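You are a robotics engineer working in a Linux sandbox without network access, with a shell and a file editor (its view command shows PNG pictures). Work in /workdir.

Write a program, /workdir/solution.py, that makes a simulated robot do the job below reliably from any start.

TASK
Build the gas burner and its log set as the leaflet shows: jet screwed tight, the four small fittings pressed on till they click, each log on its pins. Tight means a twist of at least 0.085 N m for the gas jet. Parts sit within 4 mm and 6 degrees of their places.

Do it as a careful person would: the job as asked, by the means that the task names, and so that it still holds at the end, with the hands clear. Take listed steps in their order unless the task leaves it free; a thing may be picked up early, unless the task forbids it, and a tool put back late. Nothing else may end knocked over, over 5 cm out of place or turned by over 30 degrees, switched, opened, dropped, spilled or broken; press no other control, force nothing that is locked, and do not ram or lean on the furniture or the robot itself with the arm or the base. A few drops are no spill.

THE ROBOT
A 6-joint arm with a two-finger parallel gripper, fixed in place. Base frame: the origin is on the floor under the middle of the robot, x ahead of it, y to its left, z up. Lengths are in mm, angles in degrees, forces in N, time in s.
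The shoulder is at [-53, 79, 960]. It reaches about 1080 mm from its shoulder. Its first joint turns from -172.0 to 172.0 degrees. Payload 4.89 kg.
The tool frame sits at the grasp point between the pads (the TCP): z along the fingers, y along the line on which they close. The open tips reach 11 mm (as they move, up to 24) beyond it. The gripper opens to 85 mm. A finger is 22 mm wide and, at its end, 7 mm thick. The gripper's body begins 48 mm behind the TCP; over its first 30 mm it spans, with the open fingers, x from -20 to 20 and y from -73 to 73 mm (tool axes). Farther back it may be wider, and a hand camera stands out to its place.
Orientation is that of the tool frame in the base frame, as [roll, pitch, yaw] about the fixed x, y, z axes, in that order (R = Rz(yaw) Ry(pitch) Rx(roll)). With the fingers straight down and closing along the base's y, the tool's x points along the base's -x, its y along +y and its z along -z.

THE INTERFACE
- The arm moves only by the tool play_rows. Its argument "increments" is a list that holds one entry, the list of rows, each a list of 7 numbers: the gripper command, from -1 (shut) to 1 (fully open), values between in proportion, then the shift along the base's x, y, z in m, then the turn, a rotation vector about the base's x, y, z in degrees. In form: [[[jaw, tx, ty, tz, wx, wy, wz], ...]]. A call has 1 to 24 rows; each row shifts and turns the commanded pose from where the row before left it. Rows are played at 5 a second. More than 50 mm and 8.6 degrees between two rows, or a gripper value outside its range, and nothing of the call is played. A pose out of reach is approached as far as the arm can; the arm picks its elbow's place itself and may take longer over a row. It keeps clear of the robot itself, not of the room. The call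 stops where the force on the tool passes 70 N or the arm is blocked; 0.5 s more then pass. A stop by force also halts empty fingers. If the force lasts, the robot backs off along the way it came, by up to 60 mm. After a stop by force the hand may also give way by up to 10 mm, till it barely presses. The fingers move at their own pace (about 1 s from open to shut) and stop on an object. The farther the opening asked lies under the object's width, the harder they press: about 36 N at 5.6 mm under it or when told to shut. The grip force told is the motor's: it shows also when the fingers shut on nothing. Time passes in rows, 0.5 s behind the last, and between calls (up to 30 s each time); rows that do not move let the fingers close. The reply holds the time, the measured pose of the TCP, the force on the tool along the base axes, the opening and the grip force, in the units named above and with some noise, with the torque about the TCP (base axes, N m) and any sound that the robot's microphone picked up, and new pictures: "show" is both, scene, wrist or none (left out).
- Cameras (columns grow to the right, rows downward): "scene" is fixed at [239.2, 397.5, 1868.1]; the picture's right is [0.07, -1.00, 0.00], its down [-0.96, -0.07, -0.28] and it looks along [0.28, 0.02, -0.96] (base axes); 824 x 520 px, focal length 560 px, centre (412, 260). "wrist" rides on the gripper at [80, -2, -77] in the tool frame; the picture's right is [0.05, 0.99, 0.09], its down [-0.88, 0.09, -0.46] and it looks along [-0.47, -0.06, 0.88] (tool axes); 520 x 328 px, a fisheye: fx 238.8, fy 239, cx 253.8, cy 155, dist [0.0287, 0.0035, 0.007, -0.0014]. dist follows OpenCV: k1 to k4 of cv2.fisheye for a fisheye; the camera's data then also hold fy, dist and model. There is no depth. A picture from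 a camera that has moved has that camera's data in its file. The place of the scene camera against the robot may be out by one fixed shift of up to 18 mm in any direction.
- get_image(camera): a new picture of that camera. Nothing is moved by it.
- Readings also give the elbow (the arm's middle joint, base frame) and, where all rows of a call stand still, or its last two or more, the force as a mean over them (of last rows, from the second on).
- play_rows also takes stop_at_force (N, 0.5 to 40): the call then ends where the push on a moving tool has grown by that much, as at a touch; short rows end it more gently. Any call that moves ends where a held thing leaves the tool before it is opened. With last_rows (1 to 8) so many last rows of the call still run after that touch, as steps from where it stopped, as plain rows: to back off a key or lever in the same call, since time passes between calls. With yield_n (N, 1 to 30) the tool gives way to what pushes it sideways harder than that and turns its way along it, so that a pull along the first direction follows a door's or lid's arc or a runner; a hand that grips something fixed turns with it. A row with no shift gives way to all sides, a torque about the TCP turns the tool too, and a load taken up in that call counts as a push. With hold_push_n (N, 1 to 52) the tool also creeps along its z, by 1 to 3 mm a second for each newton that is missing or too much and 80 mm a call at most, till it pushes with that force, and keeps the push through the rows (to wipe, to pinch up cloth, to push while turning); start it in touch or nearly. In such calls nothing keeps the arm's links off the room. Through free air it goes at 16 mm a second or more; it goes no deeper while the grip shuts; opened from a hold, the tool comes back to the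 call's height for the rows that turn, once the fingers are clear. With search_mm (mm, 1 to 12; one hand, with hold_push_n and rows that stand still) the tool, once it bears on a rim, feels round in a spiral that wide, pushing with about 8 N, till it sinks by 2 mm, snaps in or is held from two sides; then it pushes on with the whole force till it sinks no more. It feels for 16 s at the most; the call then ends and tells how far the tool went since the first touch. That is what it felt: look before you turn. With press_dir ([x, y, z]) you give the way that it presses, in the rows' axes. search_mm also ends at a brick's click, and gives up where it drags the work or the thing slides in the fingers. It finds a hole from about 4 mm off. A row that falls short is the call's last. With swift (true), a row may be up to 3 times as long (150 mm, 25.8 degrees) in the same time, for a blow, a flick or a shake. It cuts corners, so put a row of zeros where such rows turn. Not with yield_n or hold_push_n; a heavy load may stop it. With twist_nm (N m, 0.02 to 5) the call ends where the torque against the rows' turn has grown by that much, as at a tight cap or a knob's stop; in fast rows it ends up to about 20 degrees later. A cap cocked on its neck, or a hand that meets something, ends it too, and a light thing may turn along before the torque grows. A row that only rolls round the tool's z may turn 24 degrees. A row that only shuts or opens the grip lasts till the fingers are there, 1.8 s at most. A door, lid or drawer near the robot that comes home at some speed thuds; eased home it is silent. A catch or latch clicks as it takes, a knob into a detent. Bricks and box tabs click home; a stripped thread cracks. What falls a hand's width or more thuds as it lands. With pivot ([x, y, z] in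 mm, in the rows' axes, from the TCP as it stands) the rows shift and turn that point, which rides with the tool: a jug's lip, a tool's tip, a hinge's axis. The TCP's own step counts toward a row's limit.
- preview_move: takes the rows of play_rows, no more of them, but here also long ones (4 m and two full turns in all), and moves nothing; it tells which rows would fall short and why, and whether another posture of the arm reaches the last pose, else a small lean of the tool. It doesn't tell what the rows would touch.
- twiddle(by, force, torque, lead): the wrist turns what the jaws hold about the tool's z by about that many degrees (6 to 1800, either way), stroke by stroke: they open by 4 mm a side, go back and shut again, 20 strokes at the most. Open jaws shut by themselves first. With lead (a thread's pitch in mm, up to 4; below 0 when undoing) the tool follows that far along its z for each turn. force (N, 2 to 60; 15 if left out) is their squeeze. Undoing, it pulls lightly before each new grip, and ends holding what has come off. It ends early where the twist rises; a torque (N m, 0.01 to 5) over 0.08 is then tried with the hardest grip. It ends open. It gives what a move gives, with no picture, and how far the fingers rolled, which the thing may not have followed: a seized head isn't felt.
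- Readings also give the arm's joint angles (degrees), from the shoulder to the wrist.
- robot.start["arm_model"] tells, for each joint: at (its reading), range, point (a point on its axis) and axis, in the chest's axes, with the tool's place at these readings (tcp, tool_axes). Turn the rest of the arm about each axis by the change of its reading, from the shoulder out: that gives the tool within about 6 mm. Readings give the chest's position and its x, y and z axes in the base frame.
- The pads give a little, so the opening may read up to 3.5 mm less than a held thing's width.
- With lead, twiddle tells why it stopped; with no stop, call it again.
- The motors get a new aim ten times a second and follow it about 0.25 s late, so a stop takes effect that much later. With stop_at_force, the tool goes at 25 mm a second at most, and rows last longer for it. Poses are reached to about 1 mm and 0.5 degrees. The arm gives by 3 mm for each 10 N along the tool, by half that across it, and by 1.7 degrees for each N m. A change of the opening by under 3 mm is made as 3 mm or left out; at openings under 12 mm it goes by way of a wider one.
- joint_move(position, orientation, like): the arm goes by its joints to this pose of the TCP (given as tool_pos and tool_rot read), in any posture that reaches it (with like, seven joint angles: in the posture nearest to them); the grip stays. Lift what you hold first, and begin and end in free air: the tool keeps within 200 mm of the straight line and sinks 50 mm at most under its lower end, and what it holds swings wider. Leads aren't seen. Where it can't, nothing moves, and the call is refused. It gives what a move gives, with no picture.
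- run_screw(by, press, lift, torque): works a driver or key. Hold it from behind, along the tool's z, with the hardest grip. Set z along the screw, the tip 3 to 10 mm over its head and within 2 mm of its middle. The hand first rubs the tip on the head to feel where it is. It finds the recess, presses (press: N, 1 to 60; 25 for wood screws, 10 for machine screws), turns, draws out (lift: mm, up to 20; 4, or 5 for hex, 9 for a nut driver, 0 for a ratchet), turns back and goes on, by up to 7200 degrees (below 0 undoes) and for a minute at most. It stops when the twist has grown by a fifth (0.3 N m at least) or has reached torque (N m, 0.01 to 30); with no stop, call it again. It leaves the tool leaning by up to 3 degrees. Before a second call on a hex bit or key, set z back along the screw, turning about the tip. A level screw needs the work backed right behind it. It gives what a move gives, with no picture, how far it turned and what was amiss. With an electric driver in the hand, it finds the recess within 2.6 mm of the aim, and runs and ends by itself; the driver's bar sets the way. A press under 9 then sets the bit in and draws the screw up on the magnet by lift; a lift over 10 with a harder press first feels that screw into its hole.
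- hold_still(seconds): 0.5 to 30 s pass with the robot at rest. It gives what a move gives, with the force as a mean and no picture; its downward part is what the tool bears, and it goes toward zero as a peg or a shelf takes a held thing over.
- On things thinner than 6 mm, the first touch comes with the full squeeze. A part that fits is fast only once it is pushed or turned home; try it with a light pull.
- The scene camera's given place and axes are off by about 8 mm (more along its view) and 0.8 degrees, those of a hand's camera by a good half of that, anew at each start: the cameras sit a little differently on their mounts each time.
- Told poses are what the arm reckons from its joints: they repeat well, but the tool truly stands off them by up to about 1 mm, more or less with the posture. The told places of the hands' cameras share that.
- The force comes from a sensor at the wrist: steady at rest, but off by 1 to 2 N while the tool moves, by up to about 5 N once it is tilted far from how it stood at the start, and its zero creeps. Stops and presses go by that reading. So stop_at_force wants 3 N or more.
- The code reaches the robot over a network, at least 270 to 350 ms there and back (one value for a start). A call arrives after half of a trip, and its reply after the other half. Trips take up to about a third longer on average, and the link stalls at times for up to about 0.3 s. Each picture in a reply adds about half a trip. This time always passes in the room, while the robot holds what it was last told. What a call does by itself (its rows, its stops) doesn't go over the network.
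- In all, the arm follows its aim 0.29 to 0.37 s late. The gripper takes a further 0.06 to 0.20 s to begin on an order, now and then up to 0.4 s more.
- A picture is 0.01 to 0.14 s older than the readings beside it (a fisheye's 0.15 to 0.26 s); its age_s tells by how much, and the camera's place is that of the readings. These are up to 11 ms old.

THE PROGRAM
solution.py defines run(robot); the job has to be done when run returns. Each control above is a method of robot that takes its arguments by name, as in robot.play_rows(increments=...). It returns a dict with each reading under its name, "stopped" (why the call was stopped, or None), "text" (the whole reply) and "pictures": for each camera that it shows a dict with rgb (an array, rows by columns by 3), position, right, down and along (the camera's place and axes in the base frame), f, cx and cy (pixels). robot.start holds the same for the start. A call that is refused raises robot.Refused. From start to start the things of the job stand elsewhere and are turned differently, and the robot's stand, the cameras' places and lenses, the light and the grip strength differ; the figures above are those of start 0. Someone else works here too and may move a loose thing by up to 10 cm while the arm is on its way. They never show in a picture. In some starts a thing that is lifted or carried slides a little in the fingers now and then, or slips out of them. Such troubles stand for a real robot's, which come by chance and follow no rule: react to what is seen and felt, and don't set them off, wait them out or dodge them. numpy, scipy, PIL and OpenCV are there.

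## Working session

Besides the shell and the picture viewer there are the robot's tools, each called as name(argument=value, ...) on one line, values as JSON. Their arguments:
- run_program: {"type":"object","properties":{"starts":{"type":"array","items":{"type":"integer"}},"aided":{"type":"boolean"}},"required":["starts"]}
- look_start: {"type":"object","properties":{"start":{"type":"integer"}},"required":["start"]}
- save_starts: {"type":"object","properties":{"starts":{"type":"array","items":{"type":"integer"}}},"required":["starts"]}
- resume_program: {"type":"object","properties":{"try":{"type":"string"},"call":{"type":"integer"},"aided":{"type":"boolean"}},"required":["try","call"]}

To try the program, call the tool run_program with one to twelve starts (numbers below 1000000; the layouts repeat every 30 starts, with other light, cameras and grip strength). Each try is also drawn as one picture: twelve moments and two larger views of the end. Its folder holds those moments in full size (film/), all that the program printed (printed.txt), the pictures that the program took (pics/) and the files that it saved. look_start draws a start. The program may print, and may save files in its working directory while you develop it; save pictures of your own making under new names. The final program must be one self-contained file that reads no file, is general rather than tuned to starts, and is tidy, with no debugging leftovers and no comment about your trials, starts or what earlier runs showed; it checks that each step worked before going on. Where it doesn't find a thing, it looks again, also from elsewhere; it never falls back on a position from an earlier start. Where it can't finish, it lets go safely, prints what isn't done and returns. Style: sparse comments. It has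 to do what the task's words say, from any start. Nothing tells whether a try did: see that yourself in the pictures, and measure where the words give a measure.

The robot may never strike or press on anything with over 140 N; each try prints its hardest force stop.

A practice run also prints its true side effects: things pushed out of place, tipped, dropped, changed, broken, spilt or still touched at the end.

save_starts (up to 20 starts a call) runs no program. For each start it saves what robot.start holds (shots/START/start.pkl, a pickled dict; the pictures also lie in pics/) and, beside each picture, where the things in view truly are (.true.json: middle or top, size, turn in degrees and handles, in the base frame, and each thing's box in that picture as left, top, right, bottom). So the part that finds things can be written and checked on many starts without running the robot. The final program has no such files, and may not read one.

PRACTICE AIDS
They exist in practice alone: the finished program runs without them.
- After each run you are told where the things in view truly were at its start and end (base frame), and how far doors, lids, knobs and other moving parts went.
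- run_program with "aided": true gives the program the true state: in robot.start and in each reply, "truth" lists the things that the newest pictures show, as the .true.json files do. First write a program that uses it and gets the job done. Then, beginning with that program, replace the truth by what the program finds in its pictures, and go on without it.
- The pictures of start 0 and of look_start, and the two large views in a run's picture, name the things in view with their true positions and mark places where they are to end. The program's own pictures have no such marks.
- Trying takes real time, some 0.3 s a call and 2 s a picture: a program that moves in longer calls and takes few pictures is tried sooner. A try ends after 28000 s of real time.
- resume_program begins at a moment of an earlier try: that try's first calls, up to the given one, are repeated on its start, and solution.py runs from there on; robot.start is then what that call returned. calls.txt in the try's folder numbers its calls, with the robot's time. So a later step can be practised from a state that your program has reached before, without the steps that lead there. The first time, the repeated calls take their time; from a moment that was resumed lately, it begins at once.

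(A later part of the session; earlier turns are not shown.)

View /workdir/dev/v1.png

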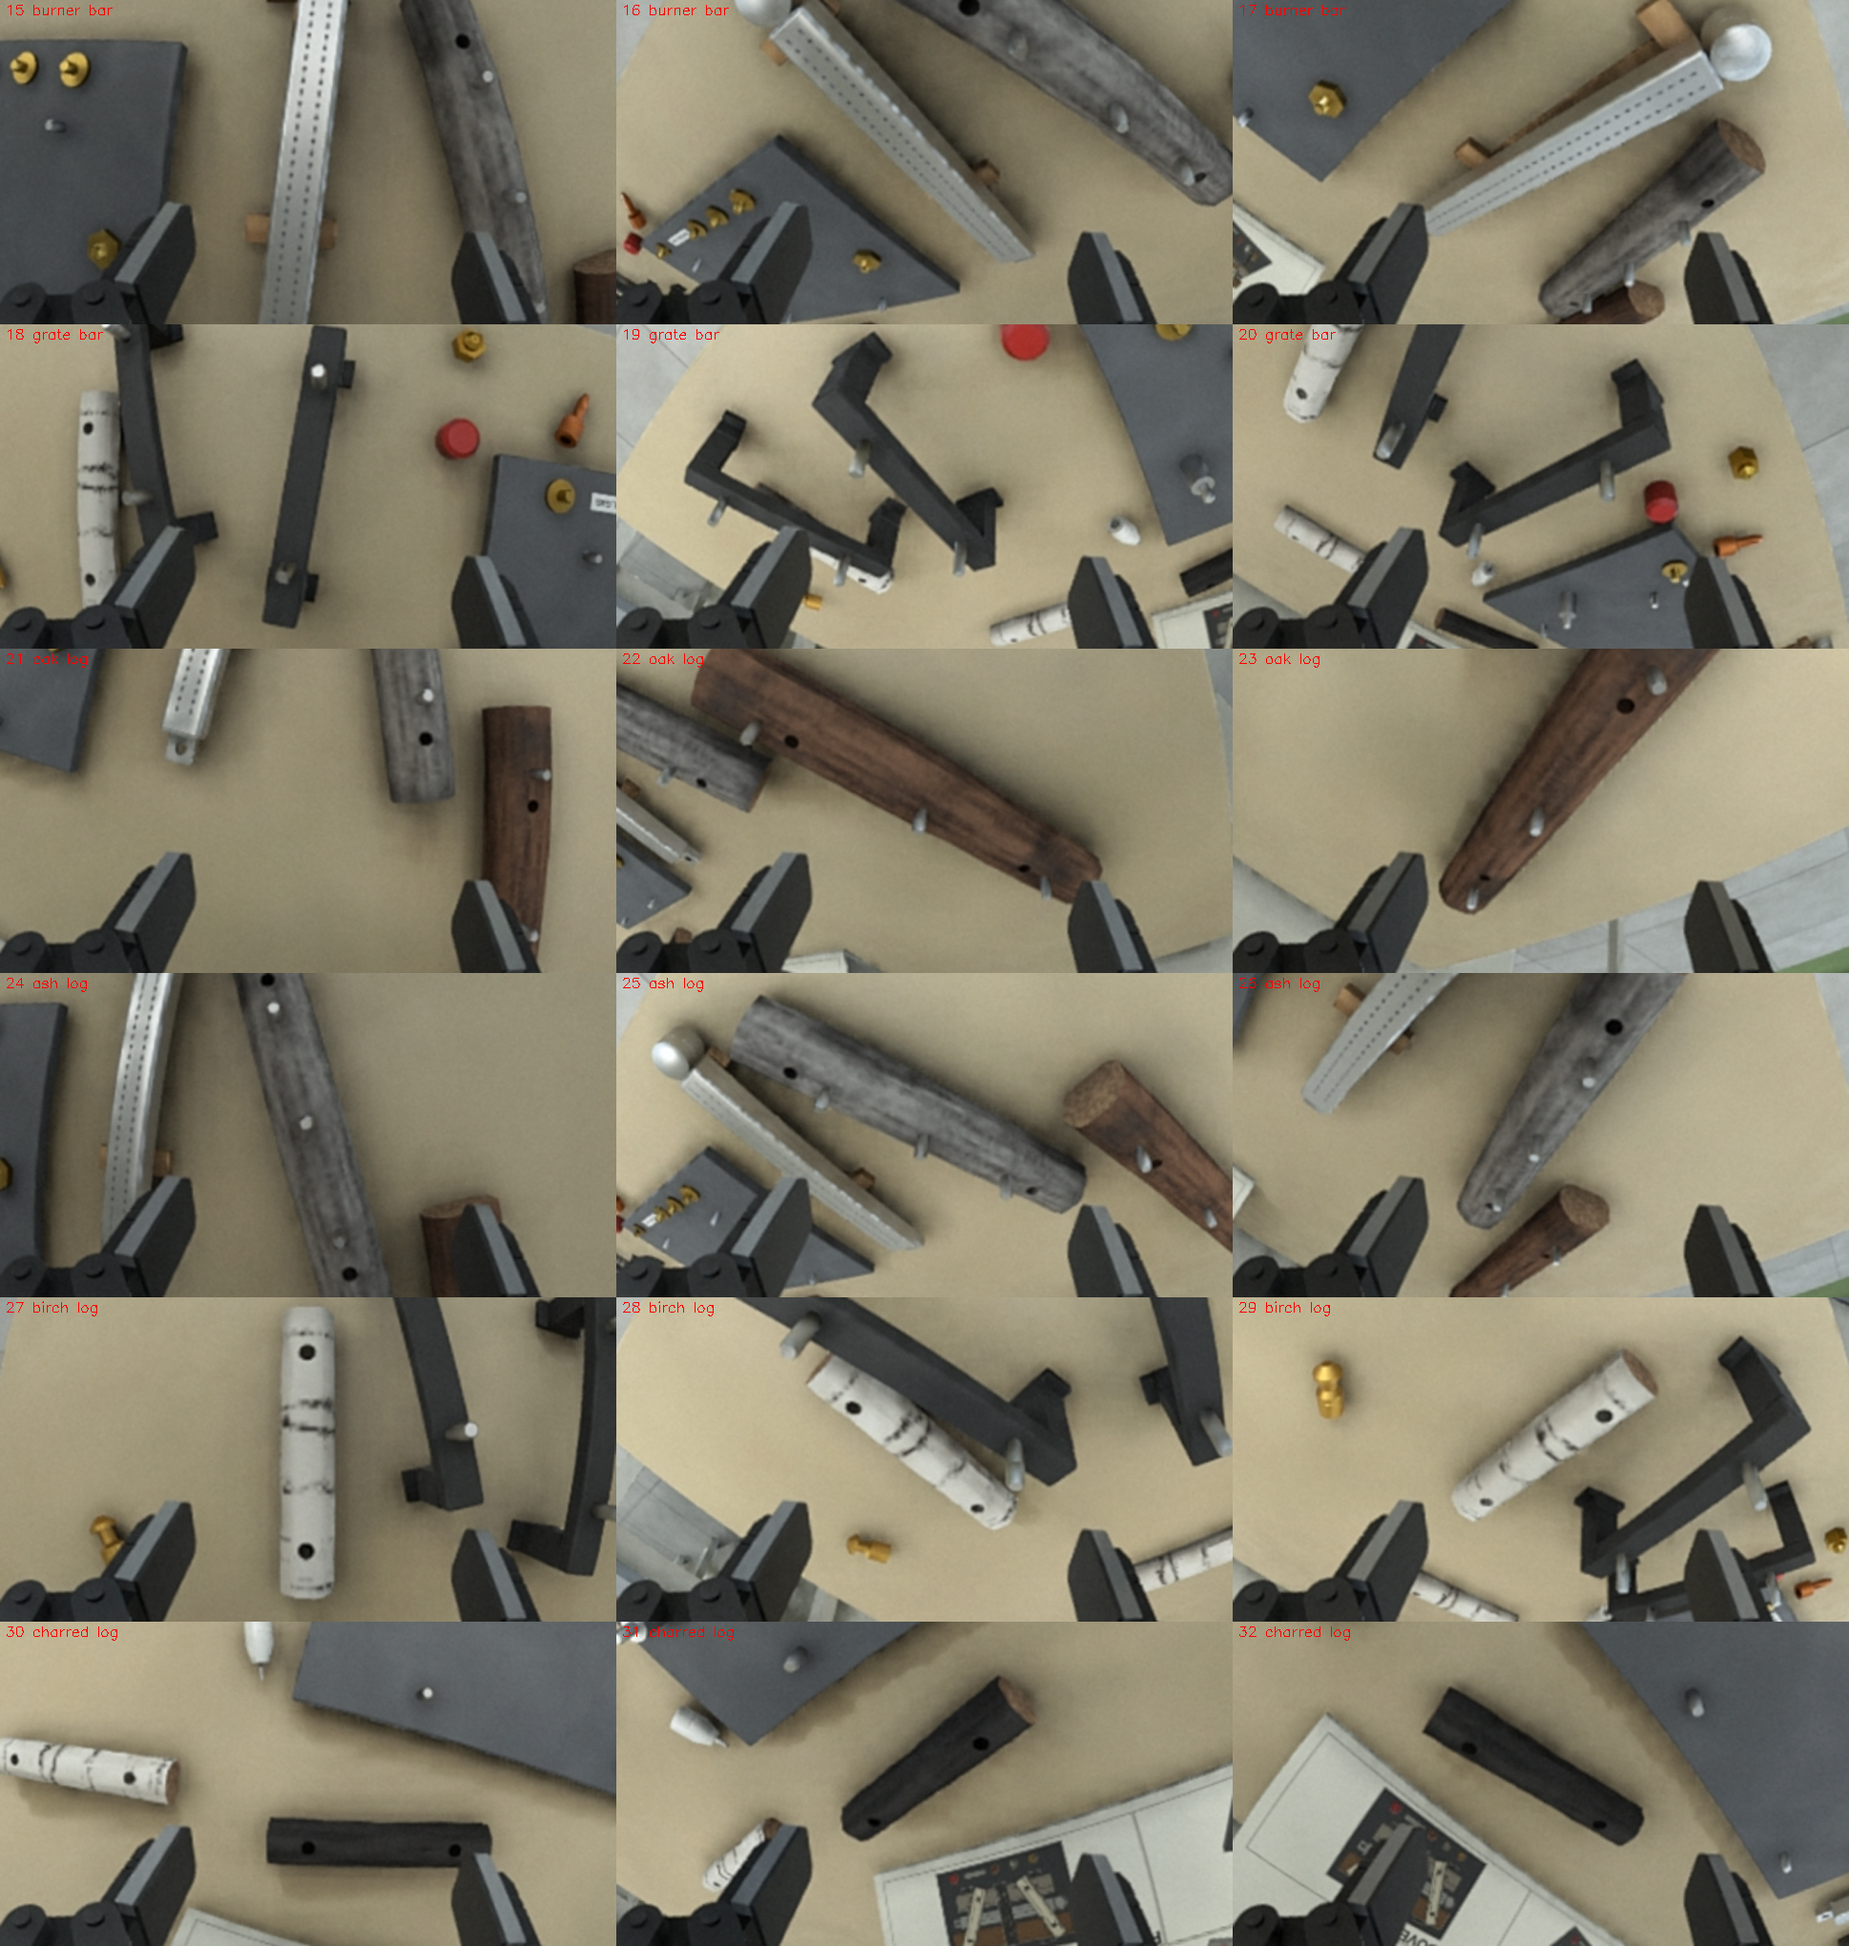

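View /workdir/dev/v.png

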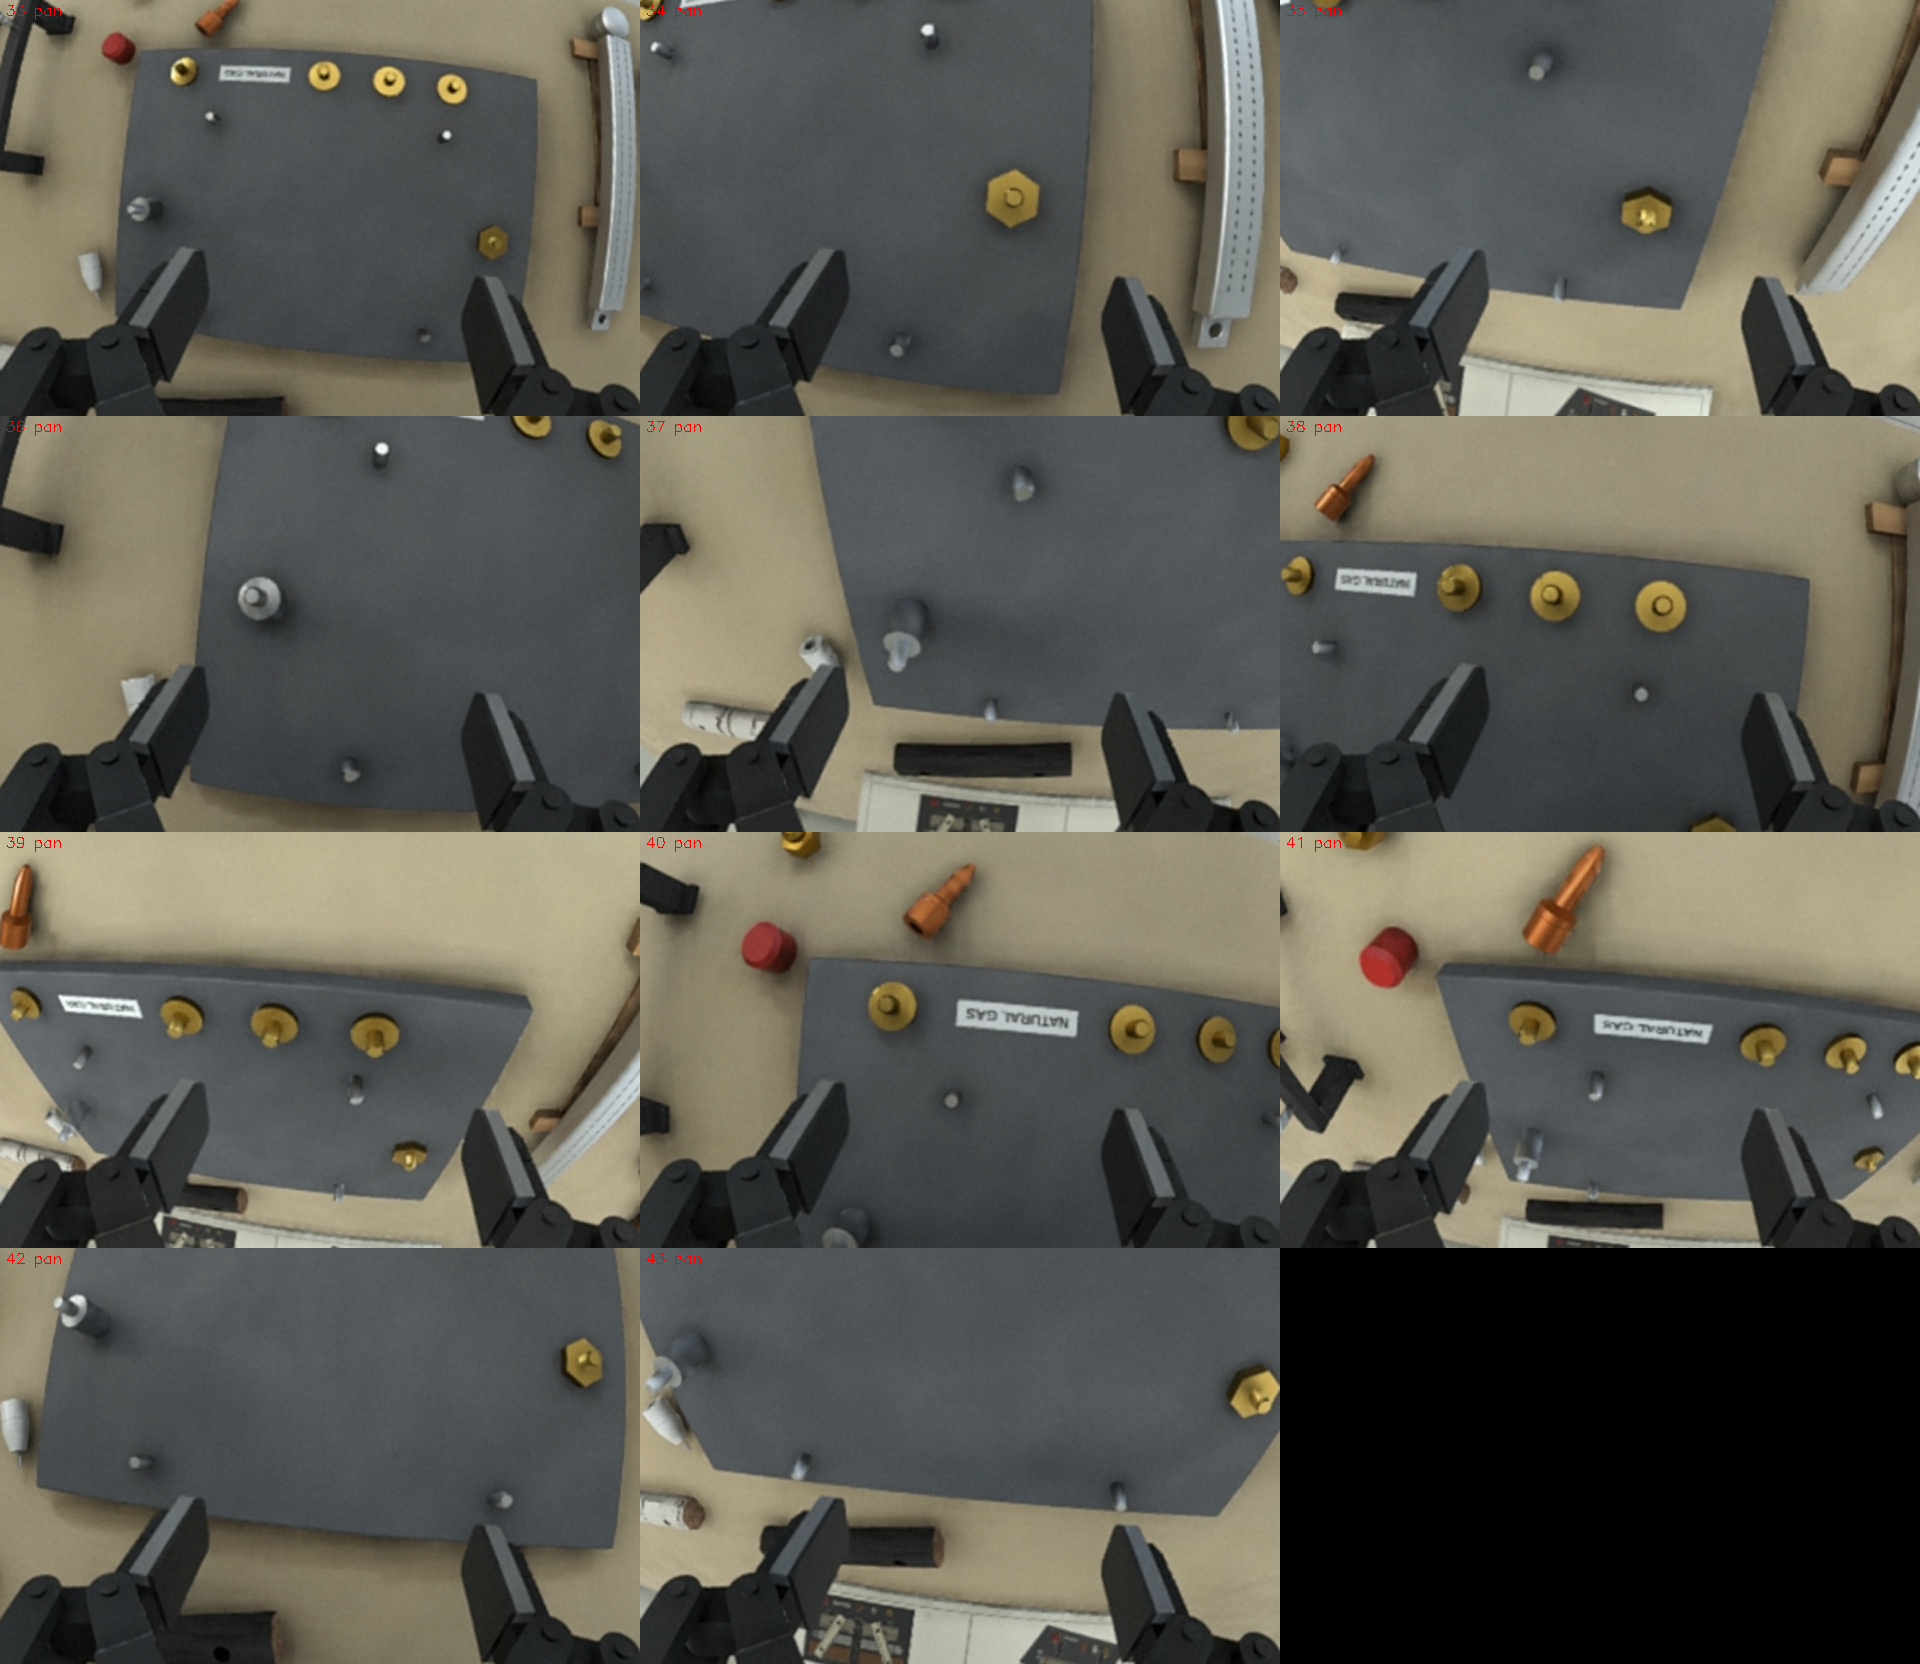

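```bash
cd /workdir; cat > dev/reach.py <<'E'
import json,os,numpy as np
rows=[]
for i in range(30):
    seen=[];out=[]
    for c in('scene','wrist'):
        f=f'shots/{i}/pics/000_{c}.true.json'
        if not os.path.exists(f): continue
        for t in json.load(open(f))['things']:
            k=(t['name'],tuple(t['centre']))
            if k in seen: continue
            seen.append(k)
            x,y,z=t['centre']; r=np.hypot(x-60,y); az=np.degrees(np.arctan2(y,x-60))
            if t['name'] in('leaflet','wooden rest'): continue
            out.append((r,t['name'],az,t['yaw'],t['tilt']))
    out.sort(reverse=True)
    print(i,len(out),' | '.join(f"{n[:7]} {r:.0f} {abs((yw-az+90)%180-90):.0f}" for r,n,az,yw,_ in out if r>860),' MIN',[f'{o[1]} {o[0]:.0f}' for o in out[-1:]],[f'pan {o[0]:.0f} az{o[2]:.0f} {(o[3]+90-o[2]+180)%360-180:.0f}' for o in out if o[1]=='burner pan'],[f'bar tilt {o[4]}' for o in out if o[1]=='burner bar'],[(o[1],o[4]) for o in out if o[1]!='burner bar' and o[4] not in (0,89,90,101)])
E
python3 dev/reach.py
```

```text
0 14 oak log 926 15 | birch l 861 67  MIN ['gas jet 486'] ['pan 646 az42 -4'] ['bar tilt 0'] []
1 13 birch l 1061 82 | gas jet 943 7 | ash log 904 67 | oak log 896 14 | charred 887 46 | flame s 865 26  MIN ['pilot hood 587'] [] ['bar tilt 0'] []
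2 14 charred 883 77  MIN ['pilot hood 439'] ['pan 597 az-42 -1'] ['bar tilt 7'] []
3 0   MIN [] [] [] []
4 14 charred 994 4 | birch l 924 86 | flame s 866 26  MIN ['igniter button 562'] ['pan 725 az59 1'] ['bar tilt 0'] []
5 14   MIN ['spark electrode 395'] ['pan 542 az-18 -18'] ['bar tilt 2'] []
6 14 grate b 918 46 | birch l 894 27 | ash log 870 6  MIN ['flame sensor 519'] ['pan 697 az50 1'] ['bar tilt 0'] []
7 14 grate b 926 68 | birch l 920 87 | gas jet 875 5  MIN ['ash log 504'] ['pan 694 az62 -15'] ['bar tilt 0'] []
8 13 ash log 948 35 | oak log 876 34 | birch l 866 37  MIN ['pilot hood 490'] [] ['bar tilt 0'] []
9 14 charred 862 10  MIN ['grate bar 344'] ['pan 528 az-43 -6'] ['bar tilt 0'] [('flame sensor', 100)]
10 13 birch l 993 85 | gas jet 969 76 | pilot h 896 74 | burner  886 11 | ash log 886 60 | oak log 863 10  MIN ['igniter button 565'] [] ['bar tilt 0'] []
11 14 birch l 939 79 | pilot h 916 81  MIN ['spark electrode 618'] ['pan 619 az18 -55'] ['bar tilt 0'] []
12 14 ash log 978 11 | grate b 959 13 | gas jet 954 38 | pilot h 889 28 | charred 869 73 | spark e 864 11  MIN ['igniter button 558'] ['pan 691 az49 -1'] ['bar tilt 0'] []
13 14 ash log 899 75 | grate b 865 31  MIN ['flame sensor 473'] ['pan 657 az45 -6'] ['bar tilt 0'] []
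14 14 grate b 925 9 | gas jet 863 35  MIN ['flame sensor 541'] ['pan 683 az51 -8'] ['bar tilt 6'] []
15 14 ash log 990 20 | oak log 886 25  MIN ['igniter button 472'] ['pan 667 az-12 -4'] ['bar tilt 0'] []
16 14 charred 986 48 | oak log 917 35 | birch l 895 73  MIN ['pilot hood 531'] ['pan 712 az48 -17'] ['bar tilt 0'] []
17 14 birch l 952 52 | gas jet 861 36  MIN ['igniter button 539'] ['pan 645 az49 4'] ['bar tilt 0'] []
18 14 charred 984 81 | birch l 924 6  MIN ['spark electrode 522'] ['pan 693 az60 -6'] ['bar tilt 0'] []
19 13 charred 904 19 | birch l 865 73 | oak log 865 24  MIN ['flame sensor 575'] [] ['bar tilt 0'] []
20 13 flame s 1050 87 | charred 958 1 | gas jet 923 36 | grate b 905 89 | birch l 887 90  MIN ['pilot hood 564'] [] ['bar tilt 0'] []
21 14 pilot h 956 8 | ash log 930 87 | flame s 911 1 | birch l 907 55 | birch l 873 34  MIN ['grate bar 634'] ['pan 678 az42 -11'] ['bar tilt 1'] []
22 14 birch l 916 16 | igniter 862 39  MIN ['spark electrode 513'] ['pan 670 az42 -9'] ['bar tilt 0'] []
23 13 grate b 886 11 | birch l 874 2 | flame s 873 82  MIN ['gas jet 562'] [] ['bar tilt 0'] []
24 13 birch l 990 80 | gas jet 925 79 | spark e 915 36 | igniter 903 9 | ash log 873 22  MIN ['pilot hood 606'] [] ['bar tilt 0'] []
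25 13 oak log 967 6 | birch l 909 90 | flame s 873 9  MIN ['gas jet 559'] [] ['bar tilt 0'] []
26 13 charred 1026 38 | gas jet 985 64 | birch l 946 67 | flame s 927 14 | birch l 907 34 | oak log 895 5  MIN ['pilot hood 647'] [] ['bar tilt 2'] []
27 13 birch l 961 83 | spark e 955 33 | flame s 942 72 | oak log 910 33 | birch l 897 70 | gas jet 872 67  MIN ['igniter button 664'] [] ['bar tilt 0'] []
28 13 birch l 1055 42 | burner  927 85 | ash log 923 29 | birch l 906 80 | igniter 868 61 | oak log 863 22  MIN ['grate bar 582'] [] ['bar tilt 1'] []
29 13 charred 884 63  MIN ['igniter button 481'] [] ['bar tilt 0'] []
```

```bash
cd /workdir; python3 - <<'E'
import pickle,numpy as np
from scipy.spatial.transform import Rotation as Rot
S=pickle.load(open('runs/005_start0/shots.pkl','rb'))
P=[];W=[]
for s in S:
    w=s['pic'];P.append(s['R'].T@(w['position']-s['p']));W.append(s['R'].T@np.array([w['right'],w['down'],w['along']]).T)
P=np.array(P);print(P.mean(0),P.std(0))
m=Rot.from_matrix(np.array(W)).mean();print((Rot.from_matrix(np.array(W))*m.inv()).as_rotvec(degrees=True).std(0))
print([s['pic']['age_s'] for s in S][:10])
for i in range(30):
    s=pickle.load(open(f'shots/{i}/start.pkl','rb'));w=s['pictures']['wrist']
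    R=Rot.from_euler('xyz',s['tool_rot'],degrees=True).as_matrix()
    am=s['arm_model'];pt=np.array(am['point'])
    print(i,np.round(R.T@(w['position']-s['tool_pos']),1),np.round(R.T@w['along'],2),np.round(R.T@w['right'],2),w['cx'],w['cy'],w['f'],np.round([np.linalg.norm(pt[k+1]-pt[k]) for k in range(6)]+[np.linalg.norm(am['tcp']-pt[6])],1), np.round(np.array(am['tcp'])+s['chest position']-s['tool_pos'],1))
E
python3 -c "import torch" ; python3 -c "import numba"; python3 -c "import sklearn"; python3 -c "import matplotlib"; which gcc g++
```

```text
[ 79.72526707  -1.93270403 -78.60630879] [0.17210137 0.17020574 0.14903548]
[0.0310359  0.02813007 0.0240844 ]
[0.169, 0.175, 0.163, 0.163, 0.176, 0.18, 0.19, 0.17, 0.194, 0.188]
0 [ 79.7  -1.7 -78.5] [-0.47 -0.06  0.88] [0.05 0.99 0.09] 253.8 155.0 238.8 [138.    0.  444.7 391.9 126.9 141.3 142.1] [ 0.   0.4 -0.2]
1 [ 82.2   5.7 -79.5] [-0.49  0.04  0.87] [-0.05  1.   -0.07] 256.6 168.3 227.6 [138.    0.  444.8 392.1 127.  141.5 142. ] [-0.1 -0.3  0.2]
2 [ 82.6   0.7 -79. ] [-0.46  0.03  0.89] [0.11 0.99 0.02] 267.4 159.9 249.6 [138.    0.  444.7 392.  127.1 141.4 142.1] [0.  0.1 0.1]
3 [ 73.6  -0.6 -78.2] [-0.49  0.07  0.87] [-0.02  1.   -0.09] 271.4 161.5 225.4 [138.    0.  444.7 392.  127.  141.3 142.1] [-0.4  0.1  0. ]
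4 [ 75.1  -0.8 -80.9] [-0.35  0.03  0.94] [ 0.    1.   -0.03] 259.8 161.9 252.0 [138.    0.  444.8 392.  126.9 141.4 142. ] [ 0.  -0.1  0. ]
5 [ 79.9  -0.9 -82.5] [-0.45  0.04  0.89] [ 0.    1.   -0.04] 253.2 159.8 252.7 [138.    0.  444.7 392.1 127.  141.4 142. ] [-0.2 -0.1  0. ]
6 [ 79.   -3.2 -84.1] [-0.47  0.06  0.88] [ 0.    1.   -0.07] 255.4 161.9 265.2 [137.9   0.  444.7 392.  126.9 141.5 142. ] [ 0.1 -0.1  0.1]
7 [ 81.5   4.7 -80.1] [-0.44 -0.03  0.9 ] [-0.02  1.    0.03] 266.8 163.1 263.5 [138.    0.  444.7 391.9 127.  141.5 142. ] [-0.1  0.2  0. ]
8 [ 75.8  -2.4 -78.7] [-0.37 -0.03  0.93] [0.07 1.   0.06] 264.8 163.5 244.5 [138.    0.  444.7 392.  127.  141.4 142. ] [ 0.1  0.1 -0.1]
9 [ 76.7  -0.4 -77.5] [-0.43 -0.02  0.9 ] [0.01 1.   0.03] 275.6 166.3 225.8 [138.    0.  444.7 392.  127.  141.4 142. ] [-0.2  0.1  0.1]
10 [ 80.9   5.  -78.4] [-0.48  0.02  0.88] [ 0.04  1.   -0.  ] 266.1 169.7 252.2 [138.    0.  444.7 391.9 127.  141.4 142. ] [0.2 0.1 0. ]
11 [ 80.9  -5.7 -81.6] [-0.37 -0.    0.93] [0.02 1.   0.01] 255.6 165.7 254.4 [138.    0.  444.8 392.  127.  141.4 142. ] [ 0.   0.  -0.2]
12 [ 81.1   3.2 -77.8] [-0.48  0.04  0.88] [ 0.02  1.   -0.03] 269.5 168.9 232.0 [138.    0.  444.8 392.  127.  141.4 142.1] [0.1 0.  0.3]
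13 [ 82.8   4.3 -81.6] [-0.36 -0.03  0.93] [0.05 1.   0.05] 262.4 155.2 264.3 [138.    0.  444.7 392.  127.  141.5 142. ] [-0.1 -0.2  0.2]
14 [ 77.1  -2.3 -81.7] [-0.46  0.    0.89] [-0.01  1.   -0.01] 261.3 160.0 248.2 [137.9   0.  444.7 392.  127.  141.5 142. ] [0.2 0.1 0. ]
15 [ 78.7  -1.1 -81.6] [-0.5  -0.07  0.86] [-0.09  1.    0.03] 256.4 173.8 256.1 [138.    0.  444.7 391.9 127.  141.4 142. ] [ 0.2 -0.1  0.1]
16 [ 84.1   1.4 -80.7] [-0.41 -0.06  0.91] [-0.09  1.    0.02] 257.3 169.4 225.1 [138.    0.  444.8 392.  127.  141.4 142. ] [ 0.1  0.2 -0.1]
17 [ 84.8  -2.7 -82.6] [-0.37 -0.04  0.93] [-0.06  1.    0.02] 275.6 166.6 244.0 [138.    0.  444.7 391.9 127.1 141.4 142.1] [-0.1  0.3  0.1]
18 [ 79.1  -5.  -81.5] [-0.36 -0.03  0.93] [-0.05  1.    0.02] 247.2 155.7 237.8 [138.    0.  444.8 392.  127.  141.5 142.1] [-0.2  0.2  0.2]
19 [ 73.7  -3.7 -78.7] [-0.37 -0.    0.93] [0.01 1.   0.  ] 255.8 157.5 243.3 [138.    0.  444.7 392.  127.  141.5 142. ] [ 0.2  0.2 -0.2]
20 [ 78.1   1.5 -80.4] [-0.42 -0.02  0.91] [0.06 1.   0.04] 255.4 164.6 240.1 [138.    0.  444.8 392.  127.  141.4 142. ] [ 0.   0.2 -0.2]
21 [ 82.1   3.9 -82.2] [-0.42  0.06  0.9 ] [ 0.09  1.   -0.02] 267.2 162.3 241.1 [138.    0.  444.8 392.  127.  141.4 142.1] [ 0.3 -0.3  0.1]
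22 [ 80.3   5.5 -83.4] [-0.5   0.04  0.87] [-0.06  1.   -0.08] 263.3 160.7 249.0 [138.    0.  444.8 392.  127.  141.4 142. ] [0.1 0.2 0. ]
23 [ 77.8   0.1 -84.2] [-0.44 -0.06  0.9 ] [0.02 1.   0.07] 247.6 173.1 225.2 [138.    0.  444.8 392.  127.  141.4 142. ] [0.  0.2 0.1]
24 [ 84.   -1.9 -79.8] [-0.43 -0.04  0.9 ] [-0.06  1.    0.02] 261.6 171.3 228.5 [138.    0.  444.7 392.  127.  141.4 142.1] [-0.1 -0.2  0.2]
25 [ 82.4   2.1 -82.2] [-0.4   0.04  0.92] [ 0.    1.   -0.05] 254.7 173.8 242.4 [138.    0.  444.8 392.1 127.  141.4 142.1] [-0.2 -0.2  0.1]
26 [ 81.8  -2.4 -81.2] [-0.5   0.04  0.86] [ 0.08  1.   -0.  ] 248.2 162.3 260.0 [138.    0.  444.7 392.  127.  141.4 142.1] [0.1 0.  0.1]
27 [ 81.3   5.7 -83.8] [-0.48 -0.02  0.87] [-0.01  1.    0.02] 261.5 164.5 228.2 [138.    0.  444.7 392.  126.9 141.4 142.1] [ 0.3 -0.1 -0.2]
28 [ 81.7   4.2 -79.9] [-0.37 -0.01  0.93] [-0.07  1.   -0.01] 262.2 163.7 223.4 [138.    0.  444.7 392.  127.  141.4 142.1] [-0.1 -0.2  0. ]
29 [ 78.   -4.7 -81.8] [-0.44  0.03  0.9 ] [ 0.05  1.   -0.01] 256.3 164.2 224.1 [138.    0.  444.7 392.1 126.9 141.4 142. ] [ 0.  -0.1  0. ]Traceback (most recent call last):
  File "<string>", line 1, in <module>
    import torch
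ModuleNotFoundError: No module named 'torch'
Traceback (most recent call last):
  File "<string>", line 1, in <module>
    import numba
ModuleNotFoundError: No module named 'numba'
Traceback (most recent call last):
  File "<string>", line 1, in <module>
    import sklearn
ModuleNotFoundError: No module named 'sklearn'
Traceback (most recent call last):
  File "<string>", line 1, in <module>
    import matplotlib
ModuleNotFoundError: No module named 'matplotlib'
which: no gcc in (/usr/local/sbin:/usr/local/bin:/usr/sbin:/usr/bin:/sbin:/bin)
which: no g++ in (/usr/local/sbin:/usr/local/bin:/usr/sbin:/usr/bin:/sbin:/bin)
```

```bash
cd /workdir; cat > dev/geo.py <<'E'
import numpy as np, cv2, pickle
from scipy.spatial import ConvexHull
from scipy.spatial.transform import Rotation as Rot
from scipy.optimize import least_squares
def unit(v):
    v=np.asarray(v,float); return v/np.linalg.norm(v,axis=-1,keepdims=True)
def Rz(a): return Rot.from_euler('z',a,degrees=True).as_matrix()
def Ry(a): return Rot.from_euler('y',a,degrees=True).as_matrix()
def Rx(a): return Rot.from_euler('x',a,degrees=True).as_matrix()
def pose(p=(0,0,0),R=np.eye(3)):
    T=np.eye(4);T[:3,:3]=R;T[:3,3]=p;return T
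def inv(T): return pose(-T[:3,:3].T@T[:3,3],T[:3,:3].T)
def ap(T,P): return np.asarray(P,float)@T[:3,:3].T+T[:3,3]
def twist(x): return pose(x[:3],Rot.from_rotvec(x[3:6],degrees=True).as_matrix())
class View:
    def __init__(s,pic,fix=np.eye(4)):
        s.pic=pic; s.rgb=pic['rgb']
        U,_,Vt=np.linalg.svd(np.array([pic['right'],pic['down'],pic['along']]).T)
        s.told=pose(pic['position'],U@Vt); s.T=s.told@fix
        s.f=np.array([pic['f'],pic.get('fy',pic['f'])]); s.c=np.array([pic['cx'],pic['cy']])
        s.k=pic.get('dist') if pic.get('model')=='fisheye' else None
    def pix(s,C):
        if s.k is None: return C[...,:2]/np.maximum(C[...,2:],1e-6)*s.f+s.c
        r=np.hypot(C[...,0],C[...,1])+1e-9; th=np.arctan2(r,C[...,2]); t2=th*th; k=s.k
        return C[...,:2]*(th*(1+t2*(k[0]+t2*(k[1]+t2*(k[2]+t2*k[3]))))/r)[...,None]*s.f+s.c
    def project(s,P): return s.pix(ap(inv(s.T),P))
    def rays(s,uv):
        m=(np.asarray(uv,float)-s.c)/s.f
        if s.k is None: return unit(np.concatenate([m,np.ones_like(m[...,:1])],-1))@s.T[:3,:3].T
        d=np.hypot(m[...,0],m[...,1])+1e-9; th=d.copy(); k=s.k
        for _ in range(8):
            t2=th*th; th=d/(1+t2*(k[0]+t2*(k[1]+t2*(k[2]+t2*k[3]))))
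        return np.concatenate([m*(np.sin(th)/d)[...,None],np.cos(th)[...,None]],-1)@s.T[:3,:3].T
    def ortho(s,T,xr,yr,res):
        X,Y=np.meshgrid(np.arange(xr[0],xr[1],res),np.arange(yr[1],yr[0],-res))
        uv=s.project(ap(T,np.stack([X,Y,0*X],-1))).astype(np.float32)
        return cv2.remap(s.rgb,uv[...,0],uv[...,1],cv2.INTER_CUBIC)
def grid(im,xr,yr,res,step=10):
    im=im[:,:,::-1].copy()
    o=im.copy()
    for x in range(int(np.ceil(xr[0]/step))*step,int(xr[1]),step):
        u=int(round((x-xr[0])/res)); cv2.line(o,(u,0),(u,im.shape[0]),(255,255,0) if x%(5*step) else (0,0,255),1)
    for y in range(int(np.ceil(yr[0]/step))*step,int(yr[1]),step):
        v=int(round((yr[1]-y)/res)); cv2.line(o,(0,v),(im.shape[1],v),(255,255,0) if y%(5*step) else (0,0,255),1)
    return cv2.addWeighted(im,0.75,o,0.25,0)
E
python3 - <<'E'
import sys; sys.path.insert(0,'dev')
from geo import *
S=pickle.load(open('runs/005_start0/shots.pkl','rb'))
T=pose([541,431,750],Rz(-52))
ims=[]
for i in (33,38):
    v=View(S[i]['pic']); ims.append(grid(v.ortho(T,(-170,170),(-120,120),0.36),(-170,170),(-120,120),0.36))
cv2.imwrite('dev/v.png',np.hstack(ims))
E
```

```text
(no output)
```

View /workdir/dev/v.png

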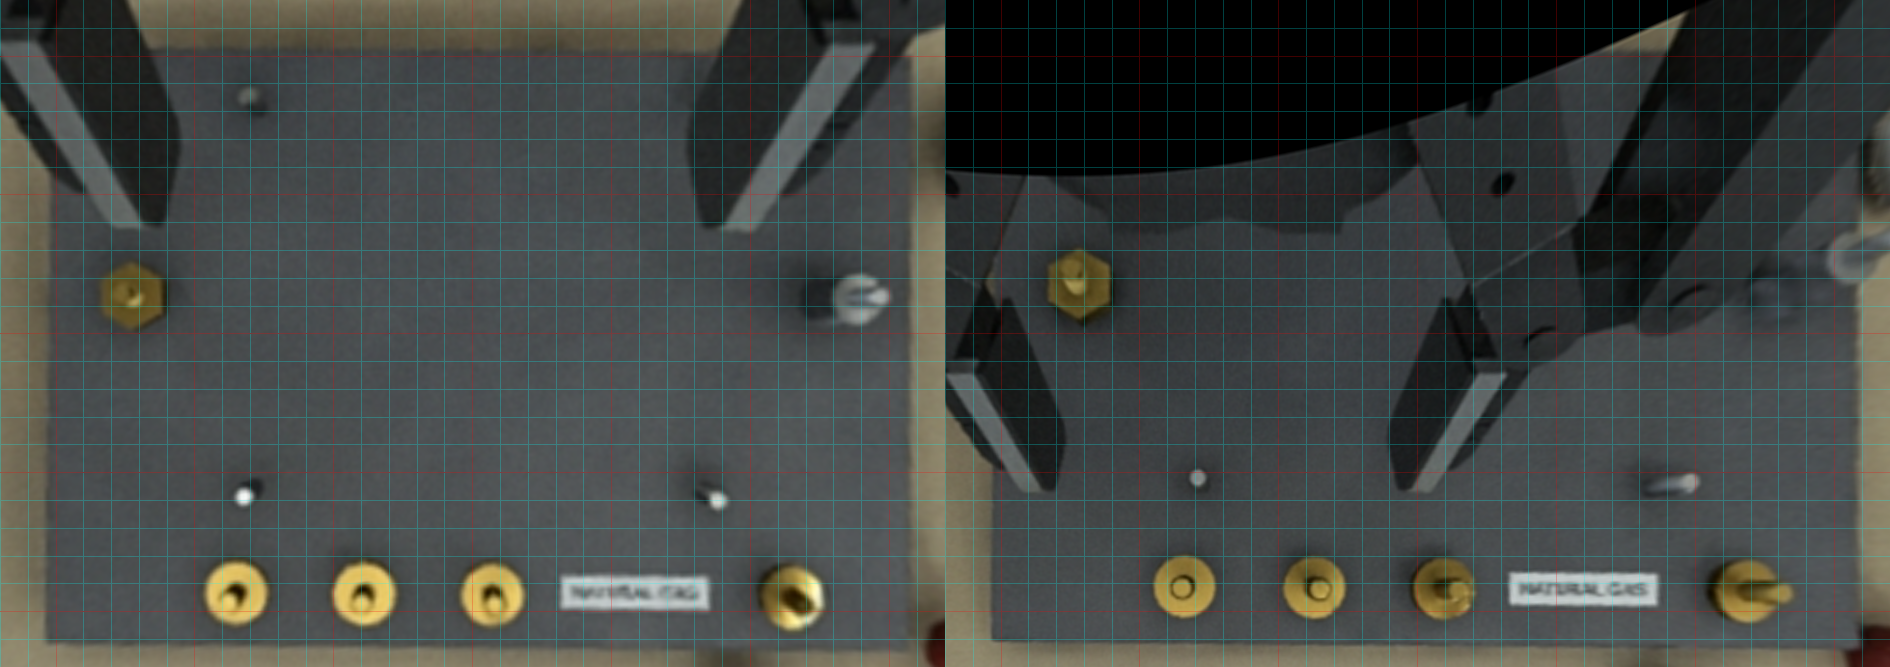

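```bash
cd /workdir; cat > dev/fit.py <<'E'
from geo import *
class Piece:
    def __init__(s,verts,tone):
        s.v=np.array(verts,float); s.tone=tone
        eq=ConvexHull(s.v).equations
        s.planes=eq[np.unique(np.round(eq,4),axis=0,return_index=True)[1]]
        s.c=(s.v.min(0)+s.v.max(0))/2; s.r=np.linalg.norm(s.v-s.c,axis=1).max()
def boxv(x,y,z): return np.array([(a,b,c) for a in x for b in y for c in z],float)
def lathev(prof,at=(0,0),n=24,ph=0):
    a=np.radians(ph)+np.arange(n)*2*np.pi/n
    return np.array([(at[0]+r*np.cos(t),at[1]+r*np.sin(t),z) for r,z in prof for t in a])
def cast(scene,o,D):
    """nearest hit per ray: distance, tone, piece object id"""
    best=np.full(len(D),np.inf); who=np.full(len(D),-1); k=0
    for pieces,T in scene:
        oo=(o-T[:3,3])@T[:3,:3]; DD=D@T[:3,:3]
        for p in pieces:
            v=p.c-oo; al=DD@v
            i=np.nonzero((v@v-al*al<p.r*p.r)&(al>-p.r))[0]
            if len(i):
                num=-(p.planes[:,:3]@oo+p.planes[:,3]); den=DD[i]@p.planes[:,:3].T
                t=num/np.where(abs(den)<1e-9,1e-9,den)
                t0=np.where(den<0,t,-np.inf).max(1); t1=np.where(den>=0,t,np.inf).min(1)
                h=(t0<t1)&(t0>0)&(t0<best[i]); best[i[h]]=t0[h]; who[i[h]]=k
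            k+=1
    return best,who
def contour(view,pieces,T,others=(),spacing=2.0,gap=1.0):
    o=view.T[:3,3]; oo=ap(inv(T),o); out=[]
    for k,p in enumerate(pieces):
        d=unit(p.v-oo); w=unit(d.mean(0))
        if (d@w).min()<0.05: continue
        u=unit(np.cross(w,[0.3,0.5,0.81])); v=np.cross(w,u)
        g=np.stack([d@u,d@v],1)/(d@w)[:,None]
        h=cv2.convexHull((g*1000).astype(np.float32),returnPoints=False)[:,0]
        if len(h)<3: continue
        h2=np.roll(h,-1)
        L=np.linalg.norm(d[h]-d[h2],axis=1)*view.f[0]; cum=np.r_[0,np.cumsum(L)]
        sp=spacing if cum[-1]<400 else spacing*2
        t=np.arange(sp/2,cum[-1],sp); e=np.searchsorted(cum,t,side='right')-1; fr=(t-cum[e])/L[e]
        A,B=p.v[h[e]],p.v[h2[e]]
        ra,rb=np.linalg.norm(A-oo,axis=1),np.linalg.norm(B-oo,axis=1)
        fr=fr*ra/(fr*ra+(1-fr)*rb)
        P=A+(B-A)*fr[:,None]
        N=unit(np.cross(A-oo,B-oo)); N*=-np.sign(N@w)[:,None]
        out.append(np.c_[P,N,np.full(len(P),k),h[e],h2[e],fr])
    if not out: return None
    out=np.vstack(out); P=ap(T,out[:,:3]); N=out[:,3:6]@T[:3,:3].T; D=unit(P-o)
    uv=view.project(P); n=unit(view.project(P+N*0.1)-uv)
    H,W=view.rgb.shape[:2]
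    ok=(uv[:,0]>5)&(uv[:,0]<W-6)&(uv[:,1]>5)&(uv[:,1]<H-6)&(D@view.T[:3,2]>0.45)
    scene=[(pieces,T)]+list(others); tones=np.array([p.tone for ps,_ in scene for p in ps]+['table'])
    e=gap/view.f[0]
    _,wi=cast(scene,o,unit(D-N*e*0.5)); do,wo=cast(scene,o,unit(D+N*e))
    ok&=(wi==out[:,6])&(tones[wo]!=tones[wi])&(tones[wo]!='hand')
    return dict(P=out[ok,:3],uv=uv[ok],n=n[ok],k=out[ok,6].astype(int),ij=out[ok,7:9].astype(int),fr=out[ok,9],ti=tones[wi[ok]],to=tones[wo[ok]])
def prep(view):
    if not hasattr(view,'lab'):
        x=view.rgb.astype(np.float32)
        y=x.mean(2)
        view.lab=cv2.GaussianBlur(np.dstack([y,1.2*(x[...,0]-x[...,1]),1.0*((x[...,0]+x[...,1])/2-x[...,2])]),(0,0),0.5)
    return view.lab
def search(view,c,reach):
    s=np.arange(-reach-1.5,reach+1.51,0.5)
    q=(c['uv'][:,None]+c['n'][:,None]*s[None,:,None]).astype(np.float32)
    pr=cv2.remap(prep(view),q[...,0],q[...,1],cv2.INTER_CUBIC)
    g=np.linalg.norm(pr[:,3:]-pr[:,:-3],axis=2); sc=(s[3:]+s[:-3])/2
    pk=(g[:,1:-1]>=g[:,:-2])&(g[:,1:-1]>g[:,2:])
    val=np.where(pk,g[:,1:-1]*np.exp(-0.5*(sc[1:-1]/(0.9*reach))**2),0)
    j=val.argmax(1)+1; r=np.arange(len(j)); a,b,d=g[r,j-1],g[r,j],g[r,j+1]
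    off=sc[j]+0.25*(a-d)/np.minimum(a-2*b+d,-1e-6)
    return np.where(val.max(1)>0,off,0),np.where(val.max(1)>0,b,0)
def overlay(view,c,off=None,fx=3,box=None):
    im=cv2.resize(view.rgb[:,:,::-1],None,fx=fx,fy=fx,interpolation=cv2.INTER_CUBIC)
    if c is not None:
      for i,u in enumerate(c['uv']):
        q=(u+0.5)*fx-0.5; cv2.circle(im,(int(q[0]*8),int(q[1]*8)),8,(0,255,0),-1,cv2.LINE_AA,3)
    if box is not None: im=im[box[1]*fx:box[3]*fx,box[0]*fx:box[2]*fx]
    return im
def finger_pieces(w):
    out=[]
    for sg in(-1,1):
        out.append(Piece(boxv((-13,13),(sg*(w/2-2),sg*(w/2+14)),(-30,13+13*np.sqrt(max(0,1-(w/86)**2)))),'hand'))
        out.append(Piece(np.vstack([boxv((-22,22),(sg*(w/2-4),sg*(w/2+35)),(-22,)),boxv((-22,22),(0,sg*75),(-70,))]),'hand'))
    out.append(Piece(boxv((-38,38),(-45,45),(-130,-48)),'hand'))
    return out
def shape_fit(shots,make,par,free,T,fix,pose_free=(0,1,2,5),fit_fix=False,reaches=(8,5,3,2,1.5,1.5),verbose=True,extra=()):
    par=dict(par); bias=0
    for reach in reaches:
        pieces=[Piece(v,t) for v,t in make(par)]
        obs=[]
        for s in shots:
            v=s.setdefault('view',View(s['pic'])); v.T=v.told@fix
            c=contour(v,pieces,T,[(finger_pieces(s['w']),pose(s['p'],s['R']))]+list(extra))
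            if c is None or len(c['P'])<3: continue
            off,st=search(v,c,reach); ok=st>8
            c={k:a[ok] for k,a in c.items()}
            c['tgt']=c['uv']+c['n']*off[ok,None]; c['w']=np.minimum(st[ok]/40,1); obs.append((v,c))
        npf=len(pose_free)
        def unpack(x):
            d=np.zeros(6); d[list(pose_free)]=x[:npf]
            p2=dict(par); 
            for i,k in enumerate(free): p2[k]=par[k]+x[npf+i]
            return T@twist(d),p2,(fix@twist(x[npf+len(free):]) if fit_fix else fix)
        def res(x):
            T2,p2,f2=unpack(x); V=[np.array(v) for v,_ in make(p2)]; st=np.r_[0,np.cumsum([len(v) for v in V])]; V=np.vstack(V); r=[]
            for v,c in obs:
                A=V[st[c['k']]+c['ij'][:,0]];B=V[st[c['k']]+c['ij'][:,1]]
                uv=v.pix(ap(inv(v.told@f2)@T2,A+(B-A)*c['fr'][:,None]))
                r.append(((uv-c['tgt'])*c['n']).sum(1)*c['w'])
            return np.concatenate(r+[x*0.05])
        sol=least_squares(res,np.zeros(npf+len(free)+(6 if fit_fix else 0)),loss='cauchy',f_scale=max(0.25,reach/6),max_nfev=15)
        T,par,fix=unpack(sol.x)
        if verbose: print(reach,len(sol.fun),'med',np.round(np.median(abs(sol.fun)),3),np.round(T[:3,3],2),np.round(Rot.from_matrix(T[:3,:3]).as_euler('xyz',degrees=True),2),np.round(fix[:3,3],2),np.round(Rot.from_matrix(fix[:3,:3]).as_rotvec(degrees=True),2))
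    if verbose: print({k:round(float(par[k]),2) for k in free})
    return T,par,fix
def show(shots,make,par,T,fix,out='dev/v.png',cols=3,fx=3,pad=15,size=(640,480)):
    pieces=[Piece(v,t) for v,t in make(par)]; ims=[]
    for s in shots:
        v=View(s['pic'],fix); c=contour(v,pieces,T,[(finger_pieces(s['w']),pose(s['p'],s['R']))],spacing=3)
        if c is None or len(c['P'])<3: continue
        lo=np.maximum(c['uv'].min(0)-pad,0).astype(int); hi=(c['uv'].max(0)+pad).astype(int)
        f=int(max(1,min(8,np.ceil(min(size[0]/(hi[0]-lo[0]),size[1]/(hi[1]-lo[1]))))))
        im=overlay(v,c,fx=f,box=(*lo,*hi)); k=min(size[0]/im.shape[1],size[1]/im.shape[0]); im=cv2.resize(im,None,fx=k,fy=k,interpolation=cv2.INTER_AREA)
        o=np.zeros((size[1],size[0],3),np.uint8); o[:im.shape[0],:im.shape[1]]=im[:size[1],:size[0]]; ims.append(o)
    while len(ims)%cols: ims.append(0*ims[0])
    cv2.imwrite(out,np.vstack([np.hstack(ims[k:k+cols]) for k in range(0,len(ims),cols)]))
E
cat > dev/m_pan.py <<'E'
from fit import *
def make(p):
    h=p['h']; o=[(boxv((-p['L'],p['L']),(-p['W'],p['W']),(0,h)),'pan'),
      (boxv((p['lx']-p['lw'],p['lx']+p['lw']),(p['ly']-p['lh'],p['ly']+p['lh']),(h,h+0.3)),'label')]
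    for i in range(4):
        at=(p[f's{i}'],p['sy'])
        o.append((lathev([(p['dr'],h),(p['dr'],p['dh'])],at),'brass'))
        o.append((lathev([(p['sr'],p['dh']),(p['sr'],p['sh'])],at),'brass'))
    for x in(-1,1):
        for y in(-1,1):
            o.append((lathev([(p['pr'],h),(p['pr'],p['ph'])],(p['pcx']+x*p['px'],p['pcy']+y*p['py'])),'steel'))
    o.append((lathev([(p['vr'],h),(p['vr'],p['vh'])],(p['vx'],p['vy']),6,30),'brass'))
    o.append((lathev([(p['tr'],p['vh']),(p['tr'],p['th'])],(p['vx'],p['vy'])),'brass'))
    o.append((lathev([(p['qr'],h),(p['qr'],p['qh'])],(p['qx'],p['qy'])),'steel'))
    o.append((lathev([(p['pr'],p['qh']),(p['pr'],p['qt'])],(p['qx'],p['qy'])),'steel'))
    return o
par=dict(h=12,L=155,W=107.5,lx=59,ly=-89,lw=26,lh=6,s0=-85,s1=-39,s2=7,s3=114,sy=-89,dr=11,dh=15,sr=3.5,sh=26,pr=3,ph=26,pcx=0,pcy=17.5,px=80,py=66,vr=12.5,vh=17,vx=-120,vy=17.5,tr=4,th=26,qr=8,qh=38,qx=120,qy=17.5,qt=50)
if __name__=='__main__':
    S=pickle.load(open('runs/005_start0/shots.pkl','rb'))
    sh=S[33:44]+[S[i] for i in(15,16,19,20,31,32)]
    T,par,fix=shape_fit(sh,make,par,[],pose([541,431,738],Rz(-52)),np.eye(4),fit_fix=True,reaches=(10,8,5,3))
    T,par,fix=shape_fit(sh,make,par,[k for k in par if k not in('h',)],T,fix,fit_fix=True,reaches=(5,4,3,3,2,2,1.5,1.5))
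    pickle.dump((T,par,fix),open('dev/pan0.pkl','wb'))
    show(sh[:9],make,par,T,fix)
E
time PYTHONPATH=dev python3 dev/m_pan.py
```

```text
Traceback (most recent call last):
  File "/workdir/dev/m_pan.py", line 1, in <module>
    from fit import *
  File "/workdir/dev/fit.py", line 1, in <module>
    from geo import *
  File "/workdir/dev/geo.py", line 1, in <module>
    import numpy as np, cv2, pickle
ModuleNotFoundError: No module named 'cv2'

real	0m0.126s
user	0m0.162s
sys	0m0.016s
```

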